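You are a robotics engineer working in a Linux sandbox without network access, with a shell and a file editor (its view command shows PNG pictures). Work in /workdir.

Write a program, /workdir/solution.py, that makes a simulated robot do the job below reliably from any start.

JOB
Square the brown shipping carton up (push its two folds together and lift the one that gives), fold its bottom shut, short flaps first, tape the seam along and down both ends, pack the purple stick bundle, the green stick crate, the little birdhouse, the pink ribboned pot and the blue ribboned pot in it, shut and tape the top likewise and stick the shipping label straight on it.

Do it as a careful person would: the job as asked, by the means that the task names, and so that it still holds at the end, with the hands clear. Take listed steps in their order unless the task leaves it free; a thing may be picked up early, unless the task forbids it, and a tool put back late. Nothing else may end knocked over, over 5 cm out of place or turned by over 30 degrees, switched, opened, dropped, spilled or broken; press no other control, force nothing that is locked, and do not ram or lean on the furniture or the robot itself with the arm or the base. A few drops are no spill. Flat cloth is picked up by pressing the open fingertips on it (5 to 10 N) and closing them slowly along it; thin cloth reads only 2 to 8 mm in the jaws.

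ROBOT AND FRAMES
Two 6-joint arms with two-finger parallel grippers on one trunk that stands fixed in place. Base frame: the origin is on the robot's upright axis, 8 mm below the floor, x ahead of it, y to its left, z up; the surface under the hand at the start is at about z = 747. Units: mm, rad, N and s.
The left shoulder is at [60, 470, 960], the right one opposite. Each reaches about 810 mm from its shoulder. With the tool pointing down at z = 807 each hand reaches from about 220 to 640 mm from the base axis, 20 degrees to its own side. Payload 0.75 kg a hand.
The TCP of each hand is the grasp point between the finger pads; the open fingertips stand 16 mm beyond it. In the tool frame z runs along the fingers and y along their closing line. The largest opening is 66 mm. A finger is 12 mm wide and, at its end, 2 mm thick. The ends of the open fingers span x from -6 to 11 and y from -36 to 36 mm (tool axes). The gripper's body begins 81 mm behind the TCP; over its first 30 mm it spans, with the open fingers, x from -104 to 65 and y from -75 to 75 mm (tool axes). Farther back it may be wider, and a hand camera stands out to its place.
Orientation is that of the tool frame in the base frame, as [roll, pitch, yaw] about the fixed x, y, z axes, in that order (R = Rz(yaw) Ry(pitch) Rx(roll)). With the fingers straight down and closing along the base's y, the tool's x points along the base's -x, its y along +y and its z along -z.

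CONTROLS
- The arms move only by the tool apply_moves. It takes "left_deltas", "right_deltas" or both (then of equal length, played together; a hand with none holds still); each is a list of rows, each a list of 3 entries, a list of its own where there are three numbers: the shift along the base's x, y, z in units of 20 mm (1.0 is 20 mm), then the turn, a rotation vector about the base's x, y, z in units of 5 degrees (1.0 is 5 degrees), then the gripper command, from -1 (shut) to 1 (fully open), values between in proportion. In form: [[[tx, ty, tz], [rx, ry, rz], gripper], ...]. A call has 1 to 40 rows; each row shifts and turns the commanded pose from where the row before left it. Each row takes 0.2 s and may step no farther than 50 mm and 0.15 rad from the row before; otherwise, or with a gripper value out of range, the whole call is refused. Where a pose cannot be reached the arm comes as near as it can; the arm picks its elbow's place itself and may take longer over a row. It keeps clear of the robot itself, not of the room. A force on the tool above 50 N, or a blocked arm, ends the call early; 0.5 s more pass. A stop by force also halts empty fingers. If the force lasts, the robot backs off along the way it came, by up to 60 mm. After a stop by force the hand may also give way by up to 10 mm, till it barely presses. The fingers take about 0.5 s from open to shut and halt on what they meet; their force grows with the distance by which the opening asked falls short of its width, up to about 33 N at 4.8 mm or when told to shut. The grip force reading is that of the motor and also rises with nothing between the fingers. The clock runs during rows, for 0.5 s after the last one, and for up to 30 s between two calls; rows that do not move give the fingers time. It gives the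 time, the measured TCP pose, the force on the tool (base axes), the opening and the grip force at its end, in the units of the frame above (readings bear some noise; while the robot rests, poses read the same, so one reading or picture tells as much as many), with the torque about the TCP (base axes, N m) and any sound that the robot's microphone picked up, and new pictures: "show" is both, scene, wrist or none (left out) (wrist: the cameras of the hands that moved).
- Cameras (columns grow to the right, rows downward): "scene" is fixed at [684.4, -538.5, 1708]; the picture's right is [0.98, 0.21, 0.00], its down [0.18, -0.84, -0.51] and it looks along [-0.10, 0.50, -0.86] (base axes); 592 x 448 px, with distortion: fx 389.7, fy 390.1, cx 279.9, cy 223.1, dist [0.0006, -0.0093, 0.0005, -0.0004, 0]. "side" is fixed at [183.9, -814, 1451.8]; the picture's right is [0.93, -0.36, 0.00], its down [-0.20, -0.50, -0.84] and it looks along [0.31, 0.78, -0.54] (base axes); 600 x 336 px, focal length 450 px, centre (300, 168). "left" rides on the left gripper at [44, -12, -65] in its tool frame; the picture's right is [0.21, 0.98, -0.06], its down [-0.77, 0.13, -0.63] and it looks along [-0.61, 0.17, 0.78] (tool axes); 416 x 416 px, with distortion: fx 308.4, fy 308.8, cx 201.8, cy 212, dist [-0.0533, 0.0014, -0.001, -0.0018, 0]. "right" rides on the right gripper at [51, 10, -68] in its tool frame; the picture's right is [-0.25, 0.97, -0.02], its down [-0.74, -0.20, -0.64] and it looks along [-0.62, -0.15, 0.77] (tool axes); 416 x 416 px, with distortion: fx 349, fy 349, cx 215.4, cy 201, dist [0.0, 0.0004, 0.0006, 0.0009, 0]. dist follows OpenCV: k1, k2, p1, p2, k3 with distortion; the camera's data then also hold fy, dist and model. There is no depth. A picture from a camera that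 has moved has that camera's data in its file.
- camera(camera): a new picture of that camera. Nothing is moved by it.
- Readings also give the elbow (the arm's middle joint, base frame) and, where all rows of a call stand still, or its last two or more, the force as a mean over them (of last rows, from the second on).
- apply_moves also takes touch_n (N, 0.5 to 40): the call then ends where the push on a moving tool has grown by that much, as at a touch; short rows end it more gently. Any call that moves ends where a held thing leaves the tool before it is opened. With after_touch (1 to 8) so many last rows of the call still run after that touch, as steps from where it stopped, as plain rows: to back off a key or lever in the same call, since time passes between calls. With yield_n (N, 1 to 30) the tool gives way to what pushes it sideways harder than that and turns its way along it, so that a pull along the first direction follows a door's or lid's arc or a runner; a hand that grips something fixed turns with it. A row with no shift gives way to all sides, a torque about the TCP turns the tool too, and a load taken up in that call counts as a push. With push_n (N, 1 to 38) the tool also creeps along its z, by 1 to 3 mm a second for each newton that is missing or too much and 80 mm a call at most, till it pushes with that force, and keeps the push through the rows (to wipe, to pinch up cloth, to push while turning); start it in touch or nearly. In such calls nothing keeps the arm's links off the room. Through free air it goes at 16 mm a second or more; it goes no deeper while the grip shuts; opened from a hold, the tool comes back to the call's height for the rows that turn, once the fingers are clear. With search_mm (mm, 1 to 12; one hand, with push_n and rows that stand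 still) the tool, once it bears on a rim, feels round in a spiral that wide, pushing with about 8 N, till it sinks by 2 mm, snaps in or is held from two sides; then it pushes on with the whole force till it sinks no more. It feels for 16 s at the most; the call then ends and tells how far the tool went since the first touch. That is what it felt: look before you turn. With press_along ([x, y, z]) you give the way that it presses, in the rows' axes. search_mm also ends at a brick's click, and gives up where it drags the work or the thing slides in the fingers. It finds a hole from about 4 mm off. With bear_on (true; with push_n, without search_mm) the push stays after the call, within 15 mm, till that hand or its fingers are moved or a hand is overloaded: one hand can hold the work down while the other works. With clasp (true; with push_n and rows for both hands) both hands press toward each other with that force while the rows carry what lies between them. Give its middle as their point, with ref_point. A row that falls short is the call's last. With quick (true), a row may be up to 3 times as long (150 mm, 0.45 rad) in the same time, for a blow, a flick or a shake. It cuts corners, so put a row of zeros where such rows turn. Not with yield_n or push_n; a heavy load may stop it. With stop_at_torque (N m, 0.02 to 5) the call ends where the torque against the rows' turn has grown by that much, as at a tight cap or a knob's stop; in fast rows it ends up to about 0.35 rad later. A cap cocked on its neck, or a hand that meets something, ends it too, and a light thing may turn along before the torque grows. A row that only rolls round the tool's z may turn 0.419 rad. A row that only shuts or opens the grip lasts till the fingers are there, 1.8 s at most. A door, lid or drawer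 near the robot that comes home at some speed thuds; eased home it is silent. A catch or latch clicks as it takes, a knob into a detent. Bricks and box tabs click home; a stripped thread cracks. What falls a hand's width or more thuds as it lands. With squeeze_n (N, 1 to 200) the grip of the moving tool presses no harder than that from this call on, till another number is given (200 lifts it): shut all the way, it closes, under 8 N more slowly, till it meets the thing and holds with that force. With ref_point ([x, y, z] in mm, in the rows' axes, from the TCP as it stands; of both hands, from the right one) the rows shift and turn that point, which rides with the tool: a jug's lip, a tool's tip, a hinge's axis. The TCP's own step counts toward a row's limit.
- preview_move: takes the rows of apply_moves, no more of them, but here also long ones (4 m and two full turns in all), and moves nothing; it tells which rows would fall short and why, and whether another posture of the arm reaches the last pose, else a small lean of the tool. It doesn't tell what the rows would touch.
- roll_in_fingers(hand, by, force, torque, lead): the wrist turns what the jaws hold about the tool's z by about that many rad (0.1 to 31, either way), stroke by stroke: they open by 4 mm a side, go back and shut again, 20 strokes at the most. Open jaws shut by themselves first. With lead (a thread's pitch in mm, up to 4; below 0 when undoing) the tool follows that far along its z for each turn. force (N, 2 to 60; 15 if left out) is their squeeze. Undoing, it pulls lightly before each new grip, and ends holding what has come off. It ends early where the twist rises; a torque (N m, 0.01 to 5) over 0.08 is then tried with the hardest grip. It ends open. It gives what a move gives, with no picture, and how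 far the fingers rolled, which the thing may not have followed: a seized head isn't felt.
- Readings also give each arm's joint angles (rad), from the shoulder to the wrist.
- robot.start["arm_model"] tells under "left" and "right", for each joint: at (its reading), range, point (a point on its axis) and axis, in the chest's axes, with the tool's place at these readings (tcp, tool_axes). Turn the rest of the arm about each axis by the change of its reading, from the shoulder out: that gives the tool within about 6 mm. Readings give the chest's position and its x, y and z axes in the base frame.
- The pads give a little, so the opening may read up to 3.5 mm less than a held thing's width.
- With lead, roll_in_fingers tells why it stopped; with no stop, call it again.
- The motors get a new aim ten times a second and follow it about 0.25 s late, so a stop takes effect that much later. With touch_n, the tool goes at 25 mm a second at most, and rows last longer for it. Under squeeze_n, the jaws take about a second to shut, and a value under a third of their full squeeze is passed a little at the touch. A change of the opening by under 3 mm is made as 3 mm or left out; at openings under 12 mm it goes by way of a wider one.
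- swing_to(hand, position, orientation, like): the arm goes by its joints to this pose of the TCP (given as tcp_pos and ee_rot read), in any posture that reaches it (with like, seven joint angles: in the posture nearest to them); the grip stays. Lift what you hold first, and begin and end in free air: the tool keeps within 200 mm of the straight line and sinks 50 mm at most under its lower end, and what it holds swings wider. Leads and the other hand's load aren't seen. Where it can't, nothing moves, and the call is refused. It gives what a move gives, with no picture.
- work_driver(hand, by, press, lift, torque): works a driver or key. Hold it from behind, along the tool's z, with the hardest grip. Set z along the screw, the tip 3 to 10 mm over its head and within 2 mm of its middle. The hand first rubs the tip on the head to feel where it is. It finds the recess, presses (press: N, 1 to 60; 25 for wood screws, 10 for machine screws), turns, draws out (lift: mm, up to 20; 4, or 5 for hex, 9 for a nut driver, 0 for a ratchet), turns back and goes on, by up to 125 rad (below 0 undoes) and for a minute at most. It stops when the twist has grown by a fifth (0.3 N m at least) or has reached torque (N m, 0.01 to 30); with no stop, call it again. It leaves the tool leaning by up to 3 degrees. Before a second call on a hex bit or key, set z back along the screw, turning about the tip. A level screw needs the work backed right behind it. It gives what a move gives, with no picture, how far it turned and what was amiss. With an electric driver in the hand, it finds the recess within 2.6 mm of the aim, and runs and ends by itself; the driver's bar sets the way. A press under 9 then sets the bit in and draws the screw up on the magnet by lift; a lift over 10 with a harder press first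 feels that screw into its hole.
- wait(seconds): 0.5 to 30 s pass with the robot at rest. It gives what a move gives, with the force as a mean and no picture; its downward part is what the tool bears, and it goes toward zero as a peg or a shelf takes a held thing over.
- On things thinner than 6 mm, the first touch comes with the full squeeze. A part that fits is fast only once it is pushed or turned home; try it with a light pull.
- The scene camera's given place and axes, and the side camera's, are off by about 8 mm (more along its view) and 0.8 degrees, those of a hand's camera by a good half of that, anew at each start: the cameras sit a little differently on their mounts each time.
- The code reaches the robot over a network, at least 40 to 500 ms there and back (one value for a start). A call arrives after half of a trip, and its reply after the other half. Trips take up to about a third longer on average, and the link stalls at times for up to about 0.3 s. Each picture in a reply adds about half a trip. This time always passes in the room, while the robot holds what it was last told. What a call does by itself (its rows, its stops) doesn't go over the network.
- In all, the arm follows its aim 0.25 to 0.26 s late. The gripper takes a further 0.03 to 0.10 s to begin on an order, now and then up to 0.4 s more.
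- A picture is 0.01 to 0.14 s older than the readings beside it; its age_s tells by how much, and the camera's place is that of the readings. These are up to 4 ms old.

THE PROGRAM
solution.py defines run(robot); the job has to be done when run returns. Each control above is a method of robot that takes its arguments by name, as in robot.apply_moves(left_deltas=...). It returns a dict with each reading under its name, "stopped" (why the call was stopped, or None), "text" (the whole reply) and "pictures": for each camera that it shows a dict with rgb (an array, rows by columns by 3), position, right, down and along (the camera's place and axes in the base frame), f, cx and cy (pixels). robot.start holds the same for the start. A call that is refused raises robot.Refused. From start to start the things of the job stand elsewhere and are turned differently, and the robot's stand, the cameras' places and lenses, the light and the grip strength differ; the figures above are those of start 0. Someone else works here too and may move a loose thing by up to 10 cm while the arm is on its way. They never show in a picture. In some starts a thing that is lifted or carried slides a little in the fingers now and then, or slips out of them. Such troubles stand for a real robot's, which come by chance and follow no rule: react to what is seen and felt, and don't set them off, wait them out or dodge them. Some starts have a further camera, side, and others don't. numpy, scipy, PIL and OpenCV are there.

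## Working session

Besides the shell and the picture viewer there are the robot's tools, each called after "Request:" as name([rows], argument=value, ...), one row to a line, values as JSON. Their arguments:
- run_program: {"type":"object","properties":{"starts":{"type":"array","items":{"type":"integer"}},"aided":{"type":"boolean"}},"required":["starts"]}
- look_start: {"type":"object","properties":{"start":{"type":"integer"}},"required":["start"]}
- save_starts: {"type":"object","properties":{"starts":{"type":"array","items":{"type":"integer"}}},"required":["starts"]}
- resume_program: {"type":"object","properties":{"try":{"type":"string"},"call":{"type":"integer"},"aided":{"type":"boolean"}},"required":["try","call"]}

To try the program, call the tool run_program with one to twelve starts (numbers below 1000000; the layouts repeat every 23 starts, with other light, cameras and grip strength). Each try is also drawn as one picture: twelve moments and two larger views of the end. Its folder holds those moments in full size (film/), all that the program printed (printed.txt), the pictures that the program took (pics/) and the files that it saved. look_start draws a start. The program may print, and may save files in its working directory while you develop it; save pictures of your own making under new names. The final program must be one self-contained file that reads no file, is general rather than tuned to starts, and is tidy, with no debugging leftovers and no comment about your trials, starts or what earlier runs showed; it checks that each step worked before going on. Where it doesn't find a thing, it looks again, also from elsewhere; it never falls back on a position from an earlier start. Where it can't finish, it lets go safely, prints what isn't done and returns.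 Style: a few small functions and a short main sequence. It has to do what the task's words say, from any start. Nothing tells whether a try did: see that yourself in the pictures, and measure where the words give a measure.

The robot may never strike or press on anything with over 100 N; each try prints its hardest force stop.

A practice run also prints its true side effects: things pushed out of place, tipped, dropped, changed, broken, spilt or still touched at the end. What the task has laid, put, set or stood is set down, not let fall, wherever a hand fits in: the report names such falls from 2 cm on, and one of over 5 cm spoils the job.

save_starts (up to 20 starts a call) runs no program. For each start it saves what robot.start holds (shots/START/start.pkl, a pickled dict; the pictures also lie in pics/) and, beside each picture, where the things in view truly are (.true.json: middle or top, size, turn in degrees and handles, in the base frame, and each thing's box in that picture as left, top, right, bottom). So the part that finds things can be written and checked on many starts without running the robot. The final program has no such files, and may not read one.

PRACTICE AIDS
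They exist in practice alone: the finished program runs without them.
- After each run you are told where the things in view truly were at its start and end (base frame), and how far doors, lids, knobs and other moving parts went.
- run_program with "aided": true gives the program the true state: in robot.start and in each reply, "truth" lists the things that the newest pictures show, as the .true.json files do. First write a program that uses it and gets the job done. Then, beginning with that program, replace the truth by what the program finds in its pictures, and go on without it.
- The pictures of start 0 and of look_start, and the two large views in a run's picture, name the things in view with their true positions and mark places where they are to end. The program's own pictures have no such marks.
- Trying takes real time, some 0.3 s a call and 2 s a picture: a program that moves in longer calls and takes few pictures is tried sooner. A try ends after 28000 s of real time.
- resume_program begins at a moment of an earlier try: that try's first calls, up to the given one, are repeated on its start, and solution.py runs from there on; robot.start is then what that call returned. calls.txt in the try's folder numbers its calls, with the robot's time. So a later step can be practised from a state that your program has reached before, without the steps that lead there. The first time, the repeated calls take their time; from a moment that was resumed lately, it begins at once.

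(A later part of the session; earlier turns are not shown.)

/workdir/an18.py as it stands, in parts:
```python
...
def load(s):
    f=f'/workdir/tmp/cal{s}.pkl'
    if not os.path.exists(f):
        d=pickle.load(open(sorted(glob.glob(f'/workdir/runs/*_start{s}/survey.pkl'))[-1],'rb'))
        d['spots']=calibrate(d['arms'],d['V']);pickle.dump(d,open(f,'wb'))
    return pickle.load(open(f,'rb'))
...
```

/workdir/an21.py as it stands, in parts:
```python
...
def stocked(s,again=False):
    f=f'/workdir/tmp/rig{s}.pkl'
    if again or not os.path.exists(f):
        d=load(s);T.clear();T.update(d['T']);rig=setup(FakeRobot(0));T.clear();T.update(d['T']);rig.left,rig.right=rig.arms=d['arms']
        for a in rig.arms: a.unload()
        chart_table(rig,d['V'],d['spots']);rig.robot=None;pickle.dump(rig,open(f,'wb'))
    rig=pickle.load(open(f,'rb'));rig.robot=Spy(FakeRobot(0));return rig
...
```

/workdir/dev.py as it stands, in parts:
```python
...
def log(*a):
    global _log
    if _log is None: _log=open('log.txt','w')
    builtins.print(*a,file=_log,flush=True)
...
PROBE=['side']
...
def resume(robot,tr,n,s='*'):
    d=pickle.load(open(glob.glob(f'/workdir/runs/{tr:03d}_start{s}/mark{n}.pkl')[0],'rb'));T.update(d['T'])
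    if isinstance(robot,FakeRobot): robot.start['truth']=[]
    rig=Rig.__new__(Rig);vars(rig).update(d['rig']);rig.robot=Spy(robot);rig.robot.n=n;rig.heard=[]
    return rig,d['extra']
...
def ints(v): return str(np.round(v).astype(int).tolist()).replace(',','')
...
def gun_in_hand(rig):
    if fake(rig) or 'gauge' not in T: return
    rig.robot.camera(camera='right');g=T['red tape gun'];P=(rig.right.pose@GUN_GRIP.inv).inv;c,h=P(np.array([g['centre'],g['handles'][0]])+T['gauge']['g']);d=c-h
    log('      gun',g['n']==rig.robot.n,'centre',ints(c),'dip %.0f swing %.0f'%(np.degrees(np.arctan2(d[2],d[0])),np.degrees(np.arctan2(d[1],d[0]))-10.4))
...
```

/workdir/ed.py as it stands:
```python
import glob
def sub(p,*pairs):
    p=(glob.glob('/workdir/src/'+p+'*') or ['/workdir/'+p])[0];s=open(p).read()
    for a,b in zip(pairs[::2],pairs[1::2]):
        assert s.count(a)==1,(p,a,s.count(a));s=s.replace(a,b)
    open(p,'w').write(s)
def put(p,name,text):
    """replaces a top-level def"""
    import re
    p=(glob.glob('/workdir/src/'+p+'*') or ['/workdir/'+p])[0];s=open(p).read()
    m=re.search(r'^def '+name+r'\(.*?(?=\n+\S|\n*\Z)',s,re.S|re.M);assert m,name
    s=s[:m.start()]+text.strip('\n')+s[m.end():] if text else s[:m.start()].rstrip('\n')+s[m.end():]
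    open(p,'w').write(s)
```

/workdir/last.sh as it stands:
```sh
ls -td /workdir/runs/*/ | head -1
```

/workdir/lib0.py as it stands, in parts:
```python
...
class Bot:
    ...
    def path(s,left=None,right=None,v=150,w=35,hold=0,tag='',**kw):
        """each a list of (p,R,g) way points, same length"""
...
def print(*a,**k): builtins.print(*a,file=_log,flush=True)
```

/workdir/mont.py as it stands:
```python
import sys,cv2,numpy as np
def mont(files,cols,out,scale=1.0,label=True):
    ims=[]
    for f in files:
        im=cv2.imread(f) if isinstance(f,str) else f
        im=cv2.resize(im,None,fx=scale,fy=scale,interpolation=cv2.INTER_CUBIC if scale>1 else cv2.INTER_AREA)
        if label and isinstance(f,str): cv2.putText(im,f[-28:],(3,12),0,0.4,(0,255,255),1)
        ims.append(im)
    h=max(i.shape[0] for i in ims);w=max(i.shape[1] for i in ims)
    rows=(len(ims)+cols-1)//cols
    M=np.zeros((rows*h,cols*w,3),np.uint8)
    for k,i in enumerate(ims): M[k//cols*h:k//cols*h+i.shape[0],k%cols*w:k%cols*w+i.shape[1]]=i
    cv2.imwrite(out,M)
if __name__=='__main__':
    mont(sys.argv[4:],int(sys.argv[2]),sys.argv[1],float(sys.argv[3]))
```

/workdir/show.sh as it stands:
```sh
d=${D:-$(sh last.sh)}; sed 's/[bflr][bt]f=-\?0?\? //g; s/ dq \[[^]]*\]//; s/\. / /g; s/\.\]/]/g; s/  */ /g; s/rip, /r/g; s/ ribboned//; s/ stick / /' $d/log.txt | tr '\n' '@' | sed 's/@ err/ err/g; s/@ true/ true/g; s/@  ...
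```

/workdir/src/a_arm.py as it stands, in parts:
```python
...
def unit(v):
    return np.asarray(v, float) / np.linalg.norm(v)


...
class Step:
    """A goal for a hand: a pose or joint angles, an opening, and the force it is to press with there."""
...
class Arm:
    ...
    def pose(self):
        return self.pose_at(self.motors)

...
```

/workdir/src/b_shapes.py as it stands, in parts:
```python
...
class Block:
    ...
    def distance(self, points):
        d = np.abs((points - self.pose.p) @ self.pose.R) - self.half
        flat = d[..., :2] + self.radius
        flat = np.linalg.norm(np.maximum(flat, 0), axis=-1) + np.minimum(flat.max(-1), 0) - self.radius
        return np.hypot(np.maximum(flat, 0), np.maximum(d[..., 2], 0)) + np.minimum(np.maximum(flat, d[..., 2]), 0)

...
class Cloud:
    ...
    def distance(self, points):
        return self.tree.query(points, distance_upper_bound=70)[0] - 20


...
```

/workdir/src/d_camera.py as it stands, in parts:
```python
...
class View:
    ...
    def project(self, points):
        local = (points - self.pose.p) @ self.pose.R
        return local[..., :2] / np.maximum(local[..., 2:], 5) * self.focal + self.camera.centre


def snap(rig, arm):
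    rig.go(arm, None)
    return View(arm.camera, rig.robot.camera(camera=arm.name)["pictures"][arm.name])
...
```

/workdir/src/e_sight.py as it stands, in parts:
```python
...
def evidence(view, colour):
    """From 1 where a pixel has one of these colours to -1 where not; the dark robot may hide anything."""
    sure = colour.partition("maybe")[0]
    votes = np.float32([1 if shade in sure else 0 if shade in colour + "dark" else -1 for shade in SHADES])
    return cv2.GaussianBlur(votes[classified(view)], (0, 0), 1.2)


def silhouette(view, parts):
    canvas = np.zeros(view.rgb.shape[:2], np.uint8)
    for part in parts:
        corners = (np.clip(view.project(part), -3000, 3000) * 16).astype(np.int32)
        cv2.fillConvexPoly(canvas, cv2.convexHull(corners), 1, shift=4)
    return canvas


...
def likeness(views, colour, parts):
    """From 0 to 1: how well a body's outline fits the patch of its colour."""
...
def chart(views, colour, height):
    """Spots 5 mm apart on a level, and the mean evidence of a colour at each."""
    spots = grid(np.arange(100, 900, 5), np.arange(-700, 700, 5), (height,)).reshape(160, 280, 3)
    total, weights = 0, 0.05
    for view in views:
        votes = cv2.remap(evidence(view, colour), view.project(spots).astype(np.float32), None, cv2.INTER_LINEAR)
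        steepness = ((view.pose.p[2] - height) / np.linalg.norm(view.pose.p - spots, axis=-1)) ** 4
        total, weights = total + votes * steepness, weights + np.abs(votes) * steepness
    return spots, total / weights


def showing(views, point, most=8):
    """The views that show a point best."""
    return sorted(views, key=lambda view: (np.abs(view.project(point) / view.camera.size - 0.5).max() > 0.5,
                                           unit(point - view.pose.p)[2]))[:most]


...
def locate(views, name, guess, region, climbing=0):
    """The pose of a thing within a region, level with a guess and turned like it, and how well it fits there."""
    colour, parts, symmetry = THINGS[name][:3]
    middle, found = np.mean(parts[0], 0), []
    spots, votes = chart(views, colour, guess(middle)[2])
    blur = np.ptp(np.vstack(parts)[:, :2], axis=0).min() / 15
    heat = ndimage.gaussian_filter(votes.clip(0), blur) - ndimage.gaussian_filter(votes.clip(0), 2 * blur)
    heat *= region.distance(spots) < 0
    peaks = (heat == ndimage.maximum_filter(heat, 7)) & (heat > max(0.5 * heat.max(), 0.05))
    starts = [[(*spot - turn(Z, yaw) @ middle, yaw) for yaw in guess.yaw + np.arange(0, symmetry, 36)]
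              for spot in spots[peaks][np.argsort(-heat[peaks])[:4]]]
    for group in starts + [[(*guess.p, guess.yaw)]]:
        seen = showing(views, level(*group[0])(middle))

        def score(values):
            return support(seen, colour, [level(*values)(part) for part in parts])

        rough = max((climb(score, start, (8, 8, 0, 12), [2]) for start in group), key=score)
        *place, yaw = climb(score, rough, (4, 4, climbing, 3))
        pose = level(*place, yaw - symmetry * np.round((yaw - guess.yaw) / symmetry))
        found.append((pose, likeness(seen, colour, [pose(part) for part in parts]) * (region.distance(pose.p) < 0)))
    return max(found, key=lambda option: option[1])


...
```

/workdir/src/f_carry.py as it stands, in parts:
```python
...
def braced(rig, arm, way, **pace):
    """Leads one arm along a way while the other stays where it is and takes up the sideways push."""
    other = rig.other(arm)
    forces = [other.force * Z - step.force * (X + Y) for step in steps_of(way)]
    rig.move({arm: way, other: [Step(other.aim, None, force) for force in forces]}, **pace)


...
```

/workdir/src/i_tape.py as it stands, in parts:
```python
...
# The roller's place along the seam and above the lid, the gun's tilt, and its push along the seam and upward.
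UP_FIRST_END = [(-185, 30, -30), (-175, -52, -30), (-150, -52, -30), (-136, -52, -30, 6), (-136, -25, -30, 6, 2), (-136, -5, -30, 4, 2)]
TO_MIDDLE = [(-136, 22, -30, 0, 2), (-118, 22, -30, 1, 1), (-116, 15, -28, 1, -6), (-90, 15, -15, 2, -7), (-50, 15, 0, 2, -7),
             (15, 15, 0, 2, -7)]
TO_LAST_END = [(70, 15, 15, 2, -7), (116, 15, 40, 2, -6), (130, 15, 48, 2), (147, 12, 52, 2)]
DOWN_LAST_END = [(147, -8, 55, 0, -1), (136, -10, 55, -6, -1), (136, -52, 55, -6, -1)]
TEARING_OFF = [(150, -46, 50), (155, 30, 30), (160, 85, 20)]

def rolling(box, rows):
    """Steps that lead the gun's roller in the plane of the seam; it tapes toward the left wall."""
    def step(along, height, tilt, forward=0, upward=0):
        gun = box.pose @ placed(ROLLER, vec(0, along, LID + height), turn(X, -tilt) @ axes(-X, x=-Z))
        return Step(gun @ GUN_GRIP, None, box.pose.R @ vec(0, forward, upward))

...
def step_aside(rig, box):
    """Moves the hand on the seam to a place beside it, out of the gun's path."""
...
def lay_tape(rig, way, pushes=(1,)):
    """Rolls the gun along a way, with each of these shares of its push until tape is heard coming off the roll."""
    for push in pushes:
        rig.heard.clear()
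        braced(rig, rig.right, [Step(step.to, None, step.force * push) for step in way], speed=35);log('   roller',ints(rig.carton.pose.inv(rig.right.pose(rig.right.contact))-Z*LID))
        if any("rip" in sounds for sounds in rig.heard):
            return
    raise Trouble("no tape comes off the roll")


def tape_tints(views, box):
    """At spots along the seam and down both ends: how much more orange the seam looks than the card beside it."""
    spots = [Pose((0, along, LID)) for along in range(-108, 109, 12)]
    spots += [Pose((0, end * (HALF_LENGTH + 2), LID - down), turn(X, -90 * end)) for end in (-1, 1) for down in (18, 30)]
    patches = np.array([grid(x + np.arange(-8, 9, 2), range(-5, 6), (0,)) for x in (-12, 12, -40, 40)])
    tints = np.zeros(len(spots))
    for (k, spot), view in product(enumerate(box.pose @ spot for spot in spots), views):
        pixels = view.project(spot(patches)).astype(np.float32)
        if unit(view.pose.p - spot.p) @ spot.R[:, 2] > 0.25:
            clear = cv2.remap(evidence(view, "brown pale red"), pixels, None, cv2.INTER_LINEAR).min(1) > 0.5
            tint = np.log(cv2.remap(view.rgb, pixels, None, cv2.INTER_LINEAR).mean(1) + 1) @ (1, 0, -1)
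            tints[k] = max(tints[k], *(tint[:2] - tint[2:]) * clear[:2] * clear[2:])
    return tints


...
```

View /workdir/tmp/m.png

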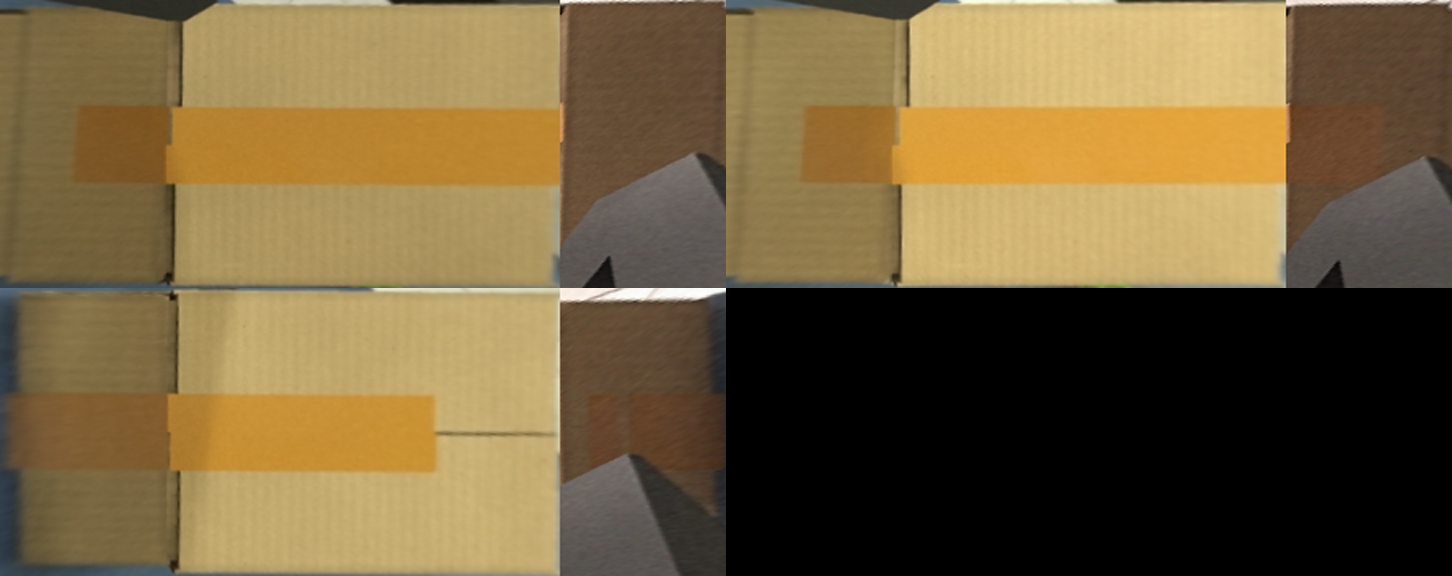

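```bash
cd /workdir && python3 - <<'E'
from ed import *
sub('i_','''UP_FIRST_END = [(-185, 30, -30), (-175, -52, -30), (-150, -52, -30), (-136, -52, -30, 6), (-136, -25, -30, 6, 2), (-136, -5, -30, 4, 2)]
TO_MIDDLE = [(-136, 22, -30, 0, 2), (-118, 22, -30, 1, 1), (-116, 15, -28, 1, -6), (-90, 15, -15, 2, -7), (-50, 15, 0, 2, -7),
             (15, 15, 0, 2, -7)]''','''UP_FIRST_END = [(-185, 30, -30), (-175, -36, -30), (-150, -36, -30), (-136, -36, -30, 6), (-136, -5, -30, 6, 2)]
TO_MIDDLE = [(-136, 28, -30, 0, 2), (-117, 28, -30, 1, 1), (-115, 15, -28, 1, -6), (-50, 15, 0, 2, -7), (15, 15, 0, 2, -7)]''',
'(136, -52, 55, -6, -1)','(136, -30, 55, -6, -1)','(150, -46, 50)','(150, -26, 50)',
'''        braced(rig, rig.right, [Step(step.to, None, step.force * push) for step in way], speed=35);log(''','''        for step in way:
            braced(rig, rig.right, Step(step.to, None, step.force * push), speed=35)
        log(''')
E
cat > solution.py <<'E'
import sys; sys.path.insert(0,'/workdir')
from dev import *
KEEP.clear();PROBE[:]=[]
@halting
def run(robot):
    rig=resume(robot,82,819)[0];L,R=rig.arms;box=rig.carton
    def do(rows):
      for row in rows:
        braced(rig,R,rolling(box,[row]),speed=35)
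        log(row[:3],ints(box.pose.inv(R.pose(R.contact))-Z*LID),R.width)
    do([(-175,-25,-30),(-150,-25,-30)]+[(-136,-h,-30,6) for h in range(25,54,4)]+UP_FIRST_END[-1:]+TO_MIDDLE)
    step_aside(rig,box)
    do(TO_LAST_END+DOWN_LAST_END[:2]+[(136,-h,55,-6,-1) for h in range(20,46,4)]);gun_in_hand(rig);do(TEARING_OFF)
E
```

```text
(no output)
```

Request:
resume_program(try="082_start7", call=819, aided=true)

```text
start 7: the program ran to its end; ended at 2090 s after 38 calls; force stops 0; side effects: pc carton front top is still touched; pc gun is still touched; picture: runs/085_start7/film.png
truly, at the start (base frame, mm): brown shipping carton middle [428.0, 75.0, 735.0], turned -85.0 degrees; purple stick bundle middle [338.0, 268.0, 745.0], turned -67.0 degrees; brown shipping carton inside top [383.0, 71.0, 821.0], turned -85.0 degrees; green stick crate middle [441.0, 288.0, 749.0], turned 172.0 degrees; little birdhouse middle [619.0, 356.0, 764.0], turned -35.0 degrees; pink ribboned pot middle [545.0, 378.0, 763.0], turned -1.0 degrees; blue ribboned pot middle [417.0, 375.0, 763.0], turned -140.0 degrees; shipping label middle [727.0, -279.0, 808.0], turned -89.0 degrees; brown shipping carton back bottom flap middle [349.0, -103.0, 744.0], turned to 0.0 degrees (shut 90.0, open 0.0); brown shipping carton front bottom flap middle [334.0, 67.0, 735.0], turned to 0.0 degrees (shut 90.0, open 0.0); brown shipping carton back wall middle [442.0, -95.0, 744.0], turned to 178.0 degrees (shut 90.0, open 0.0); brown shipping carton left bottom flap middle [335.0, 102.0, 741.0], turned to 0.0 degrees (shut 90.0, open 0.0); brown shipping carton left wall middle [425.0, 110.0, 741.0], turned to 2.0 degrees (shut 90.0, open 0.0); brown shipping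 carton back top flap middle [536.0, -87.0, 744.0], turned to 0.0 degrees (shut 90.0, open 0.0); brown shipping carton front top flap middle [521.0, 83.0, 735.0], turned to 0.0 degrees (shut 90.0, open 0.0); brown shipping carton left top flap middle [514.0, 117.0, 741.0], turned to 0.0 degrees (shut 90.0, open 0.0)
truly, at the end (base frame, mm): brown shipping carton middle [465.0, 36.0, 785.0], turned -49.0 degrees; shipping label middle [727.0, -279.0, 808.0], turned -89.0 degrees; brown shipping carton front top flap middle [433.0, 7.0, 836.0], turned to 90.3 degrees (shut 90.0, open 0.0); red tape gun middle [288.0, 98.0, 1059.0], turned -55.0 degrees; brown shipping carton left top flap middle [349.0, 37.0, 832.0], turned to 90.0 degrees (shut 90.0, open 0.0); brown shipping carton left wall middle [320.0, 69.0, 785.0], turned to 89.4 degrees (shut 90.0, open 0.0); brown shipping carton back top flap middle [369.0, -52.0, 836.0], turned to 90.2 degrees (shut 90.0, open 0.0); brown shipping carton right top flap middle [453.0, -82.0, 832.0], turned to 90.0 degrees (shut 90.0, open 0.0); brown shipping carton back wall middle [336.0, -81.0, 785.0], turned to 90.6 degrees (shut 90.0, open 0.0); brown shipping carton right wall middle [481.0, -114.0, 785.0], turned to 89.4 degrees (shut 90.0, open 0.0); carton leaflet middle [804.0, 191.0, 865.0], turned -94.0 degrees
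truly, parts that move: brown shipping carton back bottom flap turns from 90 (shut) to 0 (open) degrees: 0 at the start, 0 to 0 on the way, 0 at the end; brown shipping carton front bottom flap turns from 90 (shut) to 0 (open) degrees: 0 at the start, 0 to 0 on the way, 0 at the end; brown shipping carton back wall turns from 90 (shut) to 0 (open) degrees: 178 at the start, 90.6 to 178 on the way, 90.6 at the end; brown shipping carton left bottom flap turns from 90 (shut) to 0 (open) degrees: 0 at the start, 0 to 0 on the way, 0 at the end; brown shipping carton left wall turns from 90 (shut) to 0 (open) degrees: 2 at the start, 2 to 89.4 on the way, 89.4 at the end; brown shipping carton back top flap turns from 90 (shut) to 0 (open) degrees: 0 at the start, 0 to 90.3 on the way, 90.2 at the end; brown shipping carton front top flap turns from 90 (shut) to 0 (open) degrees: 0 at the start, 0 to 90.3 on the way, 90.3 at the end; brown shipping carton left top flap turns from 90 (shut) to 0 (open) degrees: 0 at the start, 0 to 90 on the way, 90 at the end
```

```bash
cd /workdir && sh show.sh | tr '\n' '@' | sed 's/@ gun True centre//g' | tr '@' '\n'
```

```text
(-175, -25, -30) [1 -176 -26] 21.8
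(-150, -25, -30) [0 -150 -24] 21.8 ~ rip
(-136, -25, -30) [-1 -135 -23] 21.9
(-136, -29, -30) [-1 -133 -29] 21.8 ~ rip
(-136, -33, -30) [-2 -133 -37] 21.8
(-136, -37, -30) [-3 -132 -40] 21.9 ~ snap, rip
(-136, -41, -30) [-4 -132 -44] 21.9
(-136, -45, -30) [-4 -132 -48] 22.1
(-136, -49, -30) [-3 -132 -52] 22.1 ~ rip
(-136, -53, -30) [-2 -132 -54] 22.1 ~ snap, rip
(-136, -5, -30) [0 -130 -4] 22.1
(-136, 28, -30) [0 -130 31] 22.1
(-117, 28, -30) [0 -114 28] 22.1 ~ rip
(-115, 15, -28) [-2 -111 15] 21.9 ~ rrrrip
(-50, 15, 0) [-5 -43 16] 22.1 ~ rrip
(15, 15, 0) [-1 20 16] 22.1 ~ rrip
(70, 15, 15) [0 72 17] 21.8 ~ rrip
(116, 15, 40) [-2 119 14] 21.8
(130, 15, 48) [-4 139 8] 21.8
(147, 12, 52) [-4 155 5] 21.8
(147, -8, 55) [-3 148 -17] 21.8 ~ rip
(136, -10, 55) [0 130 -16] 22.2 ~ rip
(136, -20, 55) [-2 127 -28] 22.6
(136, -24, 55) [-3 127 -33] 22.6
(136, -28, 55) [-3 127 -36] 22.6 ~ snap, rip
(136, -32, 55) [-3 127 -40] 22.6
(136, -36, 55) [-3 127 -43] 22.6
(136, -40, 55) [-1 128 -48] 22.6
(136, -44, 55) [-1 128 -51] 22.6 [6 -6 6] dip 2 swing -4
(150, -26, 50) [-1 149 -30] 22.6
(155, 30, 30) [-3 153 26] 22.6 ~ snap
(160, 85, 20) [-1 160 81] 22.6
```

```bash
cd /workdir && ls shots | sort -n | tr '\n' ' '; cat an21.py an25.py both.sh; cat an18.py | head -30; python3 - <<'E'
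import json,glob
for s in (0,23,1,24):
    T={}
    for f in glob.glob(f'/workdir/shots/{s}/pics/*.true.json'):
        d=json.load(open(f))
        for t in (d if isinstance(d,list) else d['things']): T[t['name']]=t
    print(s,[(k.split()[-2][:3]+k.split()[-1][:3],[int(x) for x in t['centre']],int(t.get('yaw',0))) for k,t in sorted(T.items()) if 'centre' in t and 'flap' not in k and 'wall' not in k])
E
```

```text
0 1 2 3 4 5 6 7 8 9 10 11 12 13 14 15 16 17 18 19 20 21 22 23 24 25 from an18 import *
import dev
def stocked(s,again=False):
    f=f'/workdir/tmp/rig{s}.pkl'
    if again or not os.path.exists(f):
        d=load(s);T.clear();T.update(d['T']);rig=setup(FakeRobot(0));T.clear();T.update(d['T']);rig.left,rig.right=rig.arms=d['arms']
        for a in rig.arms: a.unload()
        chart_table(rig,d['V'],d['spots']);rig.robot=None;pickle.dump(rig,open(f,'wb'))
    rig=pickle.load(open(f,'rb'));rig.robot=Spy(FakeRobot(0));return rig
def ortho(V,z,k=2.5):
    P=grid(np.arange(900,100,-k),np.arange(620,-620,-k),(z,)).reshape(int(800/k),-1,3);tot=0;W=1e-9
    for v in V:
        m=v.project(P).astype(np.float32);w=cv2.remap(np.float32(classified(v)!=SHADES.index('dark')),m,None,cv2.INTER_LINEAR)*((v.pose.p[2]-z)/np.linalg.norm(v.pose.p-P,axis=-1))**40
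        tot=tot+cv2.remap(v.rgb,m,None,cv2.INTER_LINEAR)/v.camera.grey*48*w[...,None];W=W+w
    return (tot/W[...,None]).clip(0,255).astype(np.uint8)
def px(p,k=2.5): return ((vec(620,900)-np.asarray(p)[...,1::-1])/k).astype(np.int32)
def draw(im,blocks,c):
    for b in blocks: cv2.polylines(im,[cv2.convexHull(px(b.outline(-1,1)))],True,c)
if __name__=='__main__':
  for s in sys.argv[1:]:
    o=[];dev.log=lambda *a:o.append(a[2][:2]+' '+a[5]+a[6][3:]);rig=stocked(s,True);print(s,T['gauge']['g'],*o)
    d=load(s)
    for a in d['arms']: balance(a.camera,d['V'])
    im=ortho(d['V'],rig.table.pose.p[2]);draw(im,[rig.table],(255,255,0));draw(im,sum(rig.room.values(),[]),(255,0,0));draw(im,Carton(level(380,-28,0,33)).bulk(),(0,255,0));cv2.putText(im,s,(5,20),0,.7,(0,0,255),2);cv2.imwrite(f'tmp/top{s}.png',im[...,::-1])
from an21 import *
blind()
for s in sys.argv[1:]:
    rig=stocked(s);rig.heard=[];rig.place,rig.gun_home=level(380,-28,rig.table.pose.p[2],33),rig.things['tape gun']
    o=[];dev.log=lambda *a:o.append(' '.join(map(str,a))) if 'grip' not in a[1:2] else 0
    dev.break_open=lambda rig,flat,h:rig.both(squeezing(flat,BREAKING)) or True
    def prep(rig):
        g=make_room(rig);sv=dev.overlook;dev.overlook=lambda *a:(remember(rig,'flat carton',g),sv(*a))[1];slide_flat(rig,g);dev.overlook=sv
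    for what,step in [('prep',prep)]+JOB[2:int(os.environ.get('N',99))]:
        t=time.time()
        try: step(rig);o.append('<%s %.0f>'%(step.__name__,time.time()-t))
        except Trouble as e: o.append('TROUBLE %s %s'%(e,[l.name+str(l.lineno) for l in traceback.extract_tb(e.__traceback__)][1:]));break
    print(s,'; '.join(o).replace('   views ','v').replace(' ribboned','').replace(' stick',''),flush=True)
export OMP_NUM_THREADS=1; (python3 $1 ${2:-0 1 2 3 4 5} > tmp/o1 2>&1 &  python3 $1 ${3:-6 7 8 9 10 11} > tmp/o2 2>&1; wait); cat tmp/o1 tmp/o2
from dev import *
import os
def load(s):
    f=f'/workdir/tmp/cal{s}.pkl'
    if not os.path.exists(f):
        d=pickle.load(open(sorted(glob.glob(f'/workdir/runs/*_start{s}/survey.pkl'))[-1],'rb'))
        d['spots']=calibrate(d['arms'],d['V']);pickle.dump(d,open(f,'wb'))
    return pickle.load(open(f,'rb'))
def mont(ims,cols,path='/workdir/tmp/m.png',scale=1):
    ims=[cv2.resize(i if i.ndim==3 else np.dstack([i]*3),None,fx=scale,fy=scale,interpolation=cv2.INTER_AREA if scale<1 else cv2.INTER_CUBIC) for i in ims]
    while len(ims)%cols: ims.append(ims[0]*0)
    cv2.imwrite(path,np.vstack([np.hstack(ims[i:i+cols]) for i in range(0,len(ims),cols)])[...,::-1])
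def crop(v,p,r,n=120,im=None):
    c=v.project(np.array(p,float));k=r*v.focal[0]/np.linalg.norm(v.pose.p-p)*2/n
    return cv2.warpAffine(v.rgb if im is None else im,np.array([[k,0,c[0]-k*n/2],[0,k,c[1]-k*n/2]]),(n,n),flags=cv2.WARP_INVERSE_MAP|cv2.INTER_CUBIC)
if __name__=='__main__':
    import dev;dev.log=print
    for s in sys.argv[1:]: t=time.time();d=load(s);print(s,len(d['V']),'%.0f s'%(time.time()-t),flush=True)
0 [('ribpot', [726, 272, 778], 133), ('sticra', [339, 274, 763], 88), ('litbir', [656, 253, 778], 127), ('ribpot', [431, 319, 778], -156), ('stibun', [516, 292, 759], -144), ('shilab', [655, -393, 823], -79)]
23 [('ribpot', [726, 272, 778], 133), ('shicar', [474, 54, 749], -103), ('sticra', [339, 274, 763], 88), ('litbir', [656, 253, 778], 127), ('ribpot', [431, 319, 778], -156), ('stibun', [516, 292, 759], -144), ('shilab', [655, -393, 823], -79)]
1 [('ribpot', [352, 230, 780], 84), ('shicar', [472, 12, 752], -94), ('sticra', [583, 216, 766], -88), ('litbir', [483, 340, 781], -154), ('ribpot', [639, 305, 780], -94), ('stibun', [374, 332, 762], -7), ('shilab', [643, -416, 825], -94)]
24 [('ribpot', [352, 229, 780], 84), ('shicar', [472, 12, 752], -94), ('sticra', [583, 216, 766], -88), ('litbir', [483, 339, 781], -154), ('ribpot', [639, 305, 780], -94), ('stibun', [374, 332, 762], -7), ('shilab', [643, -416, 825], -94)]
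```

```bash
cd /workdir && time sh both.sh an21.py "2 6" "4 0" && python3 mont.py tmp/m.png 2 1.3 tmp/top2.png tmp/top6.png tmp/top4.png tmp/top0.png
```

```text
2 [ 1.9 -1.   2.2] fl 0.98 [0 0] ta 0.96 [-3 1] la 0.95 [-3 2] pu 0.89 [-2 1] gr 0.91 [-2 2] li 0.92 [-1 1] pi 0.94 [-1 3] bl 0.85 [-2 2]
6 [ 4.2 -1.6  1.8] fl 0.99 [0 0] ta 0.92 [3 1] la 0.95 [-282 -180] pu 0.92 [0 0] gr 0.92 [0 1] li 0.92 [-2 1] pi 0.85 [1 0] bl 0.94 [2 1]
4 [4.5 0.3 2.9] fl 0.99 [0 0] ta 0.96 [0 1] la 0.94 [-1 0] pu 0.88 [-1 0] gr 0.92 [0 0] li 0.90 [-2 0] pi 0.84 [1 0] bl 0.92 [0 0]
0 [-0.4  1.6  5.4] fl 0.99 [0 0] ta 0.96 [4 1] la 0.84 [3 2] pu 0.90 [-1 4] gr 0.92 [0 4] li 0.89 [-2 5] pi 0.95 [0 4] bl 0.76 [1 5]
real	0m20.214s
user	0m38.305s
sys	0m0.889s
```

View /workdir/tmp/m.png

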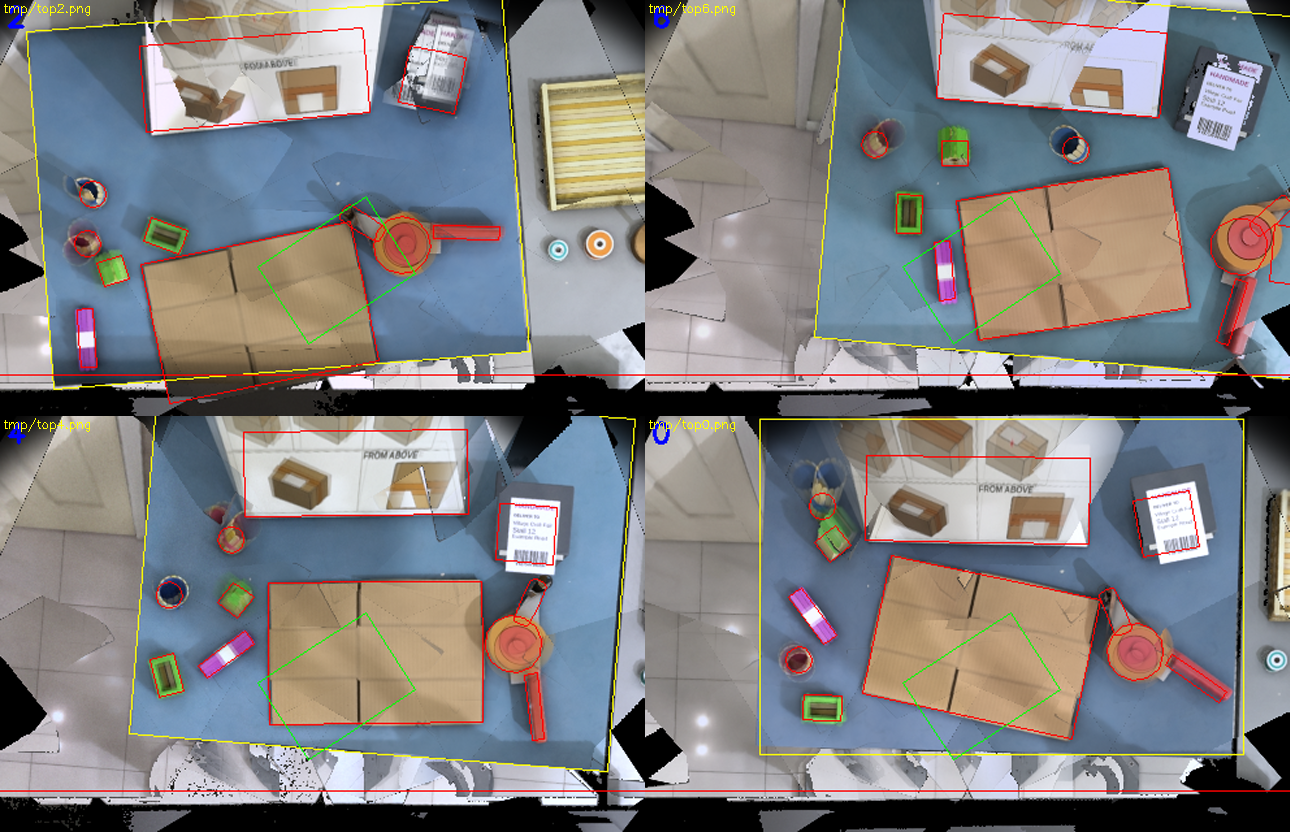

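```bash
cd /workdir && cat > an29.py <<'E'
from an21 import *
lk=dev.likeness
def l2(views,colour,parts):
    f=lk(views,colour,parts)
    if colour.startswith('white'):
        c=np.mean(parts[0],0)
        area=[cv2.contourArea(cv2.convexHull(v.project(np.vstack(parts)).astype(np.float32))) for v in views]
        print('   ',ints(c),'%.2f'%f,'seen',ints([100*evidence(v,colour)[silhouette(v,parts)>0].clip(0).sum()/a for v,a in zip(views,area)]))
    return f
dev.likeness=l2;dev.log=lambda *a:0
for s in sys.argv[1:]: print(s);stocked(s,True)
E
sh both.sh an29.py "6 0" "2 9"
```

```text
6
    [657 -458 810] 0.90 seen [100 99 98 0 0 4 0 0]
    [721 14 810] 0.61 seen [85 87 87 88 80 85 75 65]
    [373 -638 810] 0.95 seen [37 0 0 0 0 0 0 0]
    [704 -151 810] 0.65 seen [98 80 99 103 90 103 89 91]
    [752 -297 810] 0.65 seen [76 1 58 29 75 28 0 103]
0
    [658 -389 828] 0.84 seen [101 101 103 112 2 0 1 0]
    [252 143 828] 0.66 seen [60 71 23 6 11 11 0 0]
    [676 149 828] 0.63 seen [34 77 50 86 75 76 35 78]
    [250 35 828] 0.65 seen [93 37 0 0 0 0 0 6]
    [672 -26 828] 0.66 seen [98 101 0 104 103 103 97 102]
2
    [712 -204 810] 0.95 seen [19 52 100 100 100 95 4 100]
    [676 294 810] 0.66 seen [63 0 2 78 0 86 21 74]
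    [196 -160 810] 0.68 seen [23 13 11 0 0 0 3 0]
    [259 555 810] 0.66 seen [99 55 83 0 0 0 0 0]
    [290 541 810] 0.00 seen [0 0 0 0 0 0 0 0]
9
    [710 -434 812] 0.92 seen [98 55 95 3 102 0 0 0]
    [448 -598 812] 0.67 seen [84 90 0 0 0 0 0 0]
    [734 85 812] 0.61 seen [83 82 86 62 69 80 82 0]
    [745 -77 812] 0.57 seen [101 100 105 102 95 86 100 99]
    [710 -434 812] 0.95 seen [0 9 0 98 0 3 0 0]
```

```bash
cd /workdir && python3 - <<'E'
from ed import *
sub('d_','''self.focal + self.camera.centre
''','''self.focal + self.camera.centre

    def frames(self, points):
        return np.abs(self.project(points) / self.camera.size - 0.5).max(-1) < 0.5
''')
sub('e_','''(np.abs(view.project(point) / view.camera.size - 0.5).max() > 0.5,
                                           unit(''','''(not view.frames(point), unit(''',
'''        found.append((pose, likeness(seen, colour, [pose(part) for part in parts]) * (region.distance(pose.p) < 0)))
''','''        framed = np.any([view.frames(pose(np.vstack(parts))) for view in seen], 0).mean() * (region.distance(pose.p) < 0)
        found.append((pose, likeness(seen, colour, [pose(part) for part in parts]) * min(1, 1.3 * framed)))
''')
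E
sh both.sh an21.py | cut -c1-200; N=99 sh both.sh an25.py "4 2" "6"
```

```text
0 [-0.1  3.3  5.4] fl 0.99 [0 0] ta 0.96 [4 0] la 0.84 [3 0] pu 0.90 [-1 2] gr 0.92 [0 2] li 0.89 [-2 3] pi 0.95 [0 2] bl 0.76 [0 4]
1 [-2.5 -2.9  1.5] fl 0.99 [0 0] ta 0.94 [-3 2] la 0.93 [-2 -1] pu 0.86 [4 0] gr 0.94 [3 -1] li 0.91 [3 -1] pi 0.90 [5 -1] bl 0.97 [3 0]
2 [ 1.9 -1.   2.2] fl 0.98 [0 0] ta 0.96 [-3 1] la 0.95 [-3 2] pu 0.89 [-2 1] gr 0.91 [-2 2] li 0.92 [-1 1] pi 0.94 [-1 3] bl 0.85 [-2 2]
3 [-7.5 -0.9  3.7] fl 0.99 [0 0] ta 0.97 [2 1] la 0.88 [0 1] pu 0.87 [1 3] gr 0.90 [3 2] li 0.91 [-3 0] pi 0.90 [1 1] bl 0.85 [1 2]
4 [4.5 0.3 2.9] fl 0.99 [0 0] ta 0.96 [0 1] la 0.94 [-1 0] pu 0.88 [-1 0] gr 0.92 [0 0] li 0.90 [-2 0] pi 0.84 [1 0] bl 0.92 [0 0]
5 [-7.4 -3.8  2.2] fl 0.99 [0 0] ta 0.96 [-4 0] la 0.94 [-6 -2] pu 0.89 [-2 -3] gr 0.89 [3 -1] li 0.90 [0 -5] pi 0.97 [1 -2] bl 0.96 [3 -1]
6 [ 4.2 -1.6  1.8] fl 0.99 [0 0] ta 0.92 [3 1] la 0.95 [-282 -180] pu 0.92 [0 0] gr 0.92 [0 1] li 0.92 [-2 1] pi 0.85 [1 0] bl 0.94 [2 1]
7 [-0.9 -3.4 -2.7] fl 0.99 [0 0] ta 0.97 [-1 1] la 0.96 [-5 -1] pu 0.87 [2 1] gr 0.90 [2 0] li 0.93 [1 -3] pi 0.94 [3 -1] bl 0.95 [4 1]
8 [-0.2 -2.6  5.2] fl 0.99 [0 0] ta 0.97 [-2 1] la 0.91 [-2 1] pu 0.88 [1 2] gr 0.89 [0 1] li 0.91 [-1 1] pi 0.94 [0 1] bl 0.95 [0 3]
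9 [-5.4 -2.9 -1.3] fl 1.00 [0 0] ta 0.96 [0 1] la 0.95 [-2 0] pu 0.87 [-1 0] gr 0.93 [1 1] li 0.93 [1 1] pi 0.94 [0 1] bl 0.95 [1 0]
10 [-2.8 -3.9  1.3] fl 0.99 [0 0] ta 0.97 [2 0] la 0.90 [-1 -1] pu 0.92 [-2 -1] gr 0.92 [-1 -1] li 0.91 [-1 -1] pi 0.79 [1 1] bl 0.95 [0 -1]
11 [-2.5  3.6  4.3] fl 0.99 [0 0] ta 0.98 [5 2] la 0.94 [4 2] pu 0.88 [-2 0] gr 0.93 [-1 -2] li 0.91 [-3 -1] pi 0.94 [-1 0] bl 0.86 [2 2]
4 flat to [450 20 735] -12; aside tape gun right [426 -380] to [426 -400] 0; aside purple bundle left [441 185] to [441 225] 45; aside little birdhouse left [545 167] to [585 187] 15; <prep 2>; v4; <square_up 0>; v4; <stand_up 0>; v2; v2; TROUBLE the right arm has no room for its work ['seal_bottom11', 'tape_seam70', 'take_gun24', 'pick_up82', 'approach39', 'plan80', 'choose121']
2 flat to [430 80 735] 0; aside tape gun right [436 -189] to [336 -289] 75; <prep 3>; v4; <square_up 0>; v4; <stand_up 0>; v2; v2;    roller [0 -136 -5];    roller [0 15 15];    roller [0 147 12];    roller [0 136 -30]; v4; <seal_bottom 2>; 101 topple 25; 106 handed 25 25; v4; <turn_over 0>; v4; v4; stowage 7.0 l0[0 36 -60] l-30[-24 -48 -135] l-42[36 -72 -45] l-30[48 48 15] l-15[-48 24 180]; v4; v4; v4; v4; v4; <pack 19>; v4; v2; v2;    roller [0 -136 -5];    roller [0 15 15];    roller [0 147 12];    roller [0 136 -30]; v4; <seal_top 1>; <stick_label 0>
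6 flat to [430 -40 735] 0; aside tape gun right [389 -519] to [389 -499] 0; aside purple bundle left [379 44] to [459 184] 0; aside green crate left [488 112] to [368 232] 15; aside little birdhouse left [604 24] to [624 84] -45; <prep 5>; v4; <square_up 0>; v4; <stand_up 0>; v2; v2;    roller [0 -136 -5];    roller [0 15 15];    roller [0 147 12];    roller [0 136 -30]; v4; <seal_bottom 1>; 135 topple 25; 140 handed 25 25; v4; <turn_over 0>; v4; v4; stowage 6.5 l-30[24 -36 -60] l-15[-24 60 135] l-30[-48 -12 -165] l15[48 24 180] r-15[-12 -84 -90]; v4; v4; v4; v4; v4; <pack 15>; v4; v2; v2;    roller [0 -136 -5];    roller [0 15 15];    roller [0 147 12];    roller [0 136 -30]; v4; <seal_top 1>; <stick_label 0>
```

```bash
cd /workdir && python3 - <<'E'
from ed import *
sub('d_','''
    def frames(self, points):
        return np.abs(self.project(points) / self.camera.size - 0.5).max(-1) < 0.5
''','''
    def sample(self, picture, points):
        """A picture's values where it shows rows of points; zero outside it."""
        return cv2.remap(picture, self.project(points).astype(np.float32), None, cv2.INTER_LINEAR)
''')
sub('e_','''(not view.frames(point), unit(''','''(np.abs(view.project(point) / view.camera.size - 0.5).max() > 0.5,
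                                           unit(''',
'''        framed = np.any([view.frames(pose(np.vstack(parts))) for view in seen], 0).mean() * (region.distance(pose.p) < 0)
        found.append((pose, likeness(seen, colour, [pose(part) for part in parts]) * min(1, 1.3 * framed)))
    return max(found, key=lambda option: option[1])
''','''        fit = likeness(seen, colour, [pose(part) for part in parts]) * (region.distance(pose.p) < 0)
        shown = sum(np.abs(view.sample(evidence(view, colour), pose([(parts[0] + middle) / 2]))).mean() for view in seen)
        found.append((fit * min(shown, 1), pose, fit))
    return max(found, key=lambda option: option[0])[1:]
''','cv2.remap(evidence(view, colour), view.project(spots).astype(np.float32), None, cv2.INTER_LINEAR)','view.sample(evidence(view, colour), spots)')
sub('i_','''        pixels = view.project(spot(patches)).astype(np.float32)
''','','cv2.remap(evidence(view, "brown pale red"), pixels, None, cv2.INTER_LINEAR)','view.sample(evidence(view, "brown pale red"), spot(patches))','cv2.remap(view.rgb, pixels, None, cv2.INTER_LINEAR)','view.sample(view.rgb, spot(patches))')
E
sh both.sh an21.py | sed 's/ \[-\?[0-6] -\?[0-6]\]//g'
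```

```text
0 [-0.4  1.6  5.4] fl 0.99 ta 0.96 la 0.84 pu 0.90 gr 0.92 li 0.89 pi 0.95 bl 0.76
1 [-2.5 -2.9  1.5] fl 0.99 ta 0.94 la 0.93 pu 0.86 gr 0.94 li 0.91 pi 0.90 bl 0.97
2 [ 1.9 -1.   2.2] fl 0.98 ta 0.96 la 0.95 pu 0.89 gr 0.91 li 0.92 pi 0.94 bl 0.85
3 [-7.5 -0.9  3.7] fl 0.99 ta 0.97 la 0.88 pu 0.87 gr 0.90 li 0.91 pi 0.90 bl 0.85
4 [4.5 0.3 2.9] fl 0.99 ta 0.96 la 0.94 pu 0.88 gr 0.92 li 0.90 pi 0.84 bl 0.92
5 [-7.4 -3.8  2.2] fl 0.99 ta 0.96 la 0.94 pu 0.89 gr 0.89 li 0.90 pi 0.97 bl 0.96
6 [ 4.2 -1.6  1.8] fl 0.99 ta 0.92 la 0.90 pu 0.92 gr 0.92 li 0.92 pi 0.85 bl 0.94
7 [-0.9 -3.4 -2.7] fl 0.99 ta 0.97 la 0.96 pu 0.87 gr 0.90 li 0.93 pi 0.94 bl 0.95
8 [-0.2 -2.6  5.2] fl 0.99 ta 0.97 la 0.91 pu 0.88 gr 0.89 li 0.91 pi 0.94 bl 0.95
9 [-5.4 -2.9 -1.3] fl 1.00 ta 0.96 la 0.95 pu 0.87 gr 0.93 li 0.93 pi 0.94 bl 0.95
10 [-2.8 -3.9  1.3] fl 0.99 ta 0.97 la 0.90 pu 0.92 gr 0.92 li 0.91 pi 0.79 bl 0.95
11 [-2.5  3.6  4.3] fl 0.99 ta 0.98 la 0.94 pu 0.88 gr 0.93 li 0.91 pi 0.94 bl 0.86
```

```bash
cd /workdir && grep -H "STOP" runs/07[789]*/log.txt runs/08*/log.txt | cut -c6-170; grep -h -i "slip\|fall\|drop" runs/079_start7/*.txt | cut -c1-300 | head; ls runs/079_start7 | grep -v "box\|mark"; grep -h "== mark" runs/077*/log.txt runs/079*/log.txt runs/081*/log.txt | cut -c1-80
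```

```text
079_start7/log.txt:!! STOP call 516 stopped in row 6 (left hand): the held thing left the tool; the commanded pose is now the measured one
calls.txt
film
film.png
log.txt
pics
printed.txt
solution.py
== mark 150 0 finding the things 176s clock 347
== mark 190 1 making room 49s clock 453
== mark 277 2 squaring the carton 103s clock 617
== mark 303 3 standing it up 42s clock 693
== mark 403 4 shutting and taping its bottom 237s clock 964
== mark 410 4 shutting and taping its bottom 219s clock 973
== mark 444 5 turning it over 93s clock 1098
== mark 738 6 packing it 388s clock 1786
== mark 865 7 shutting and taping its top 301s clock 2136
== mark 910 8 sticking the label on 99s clock 2244
```

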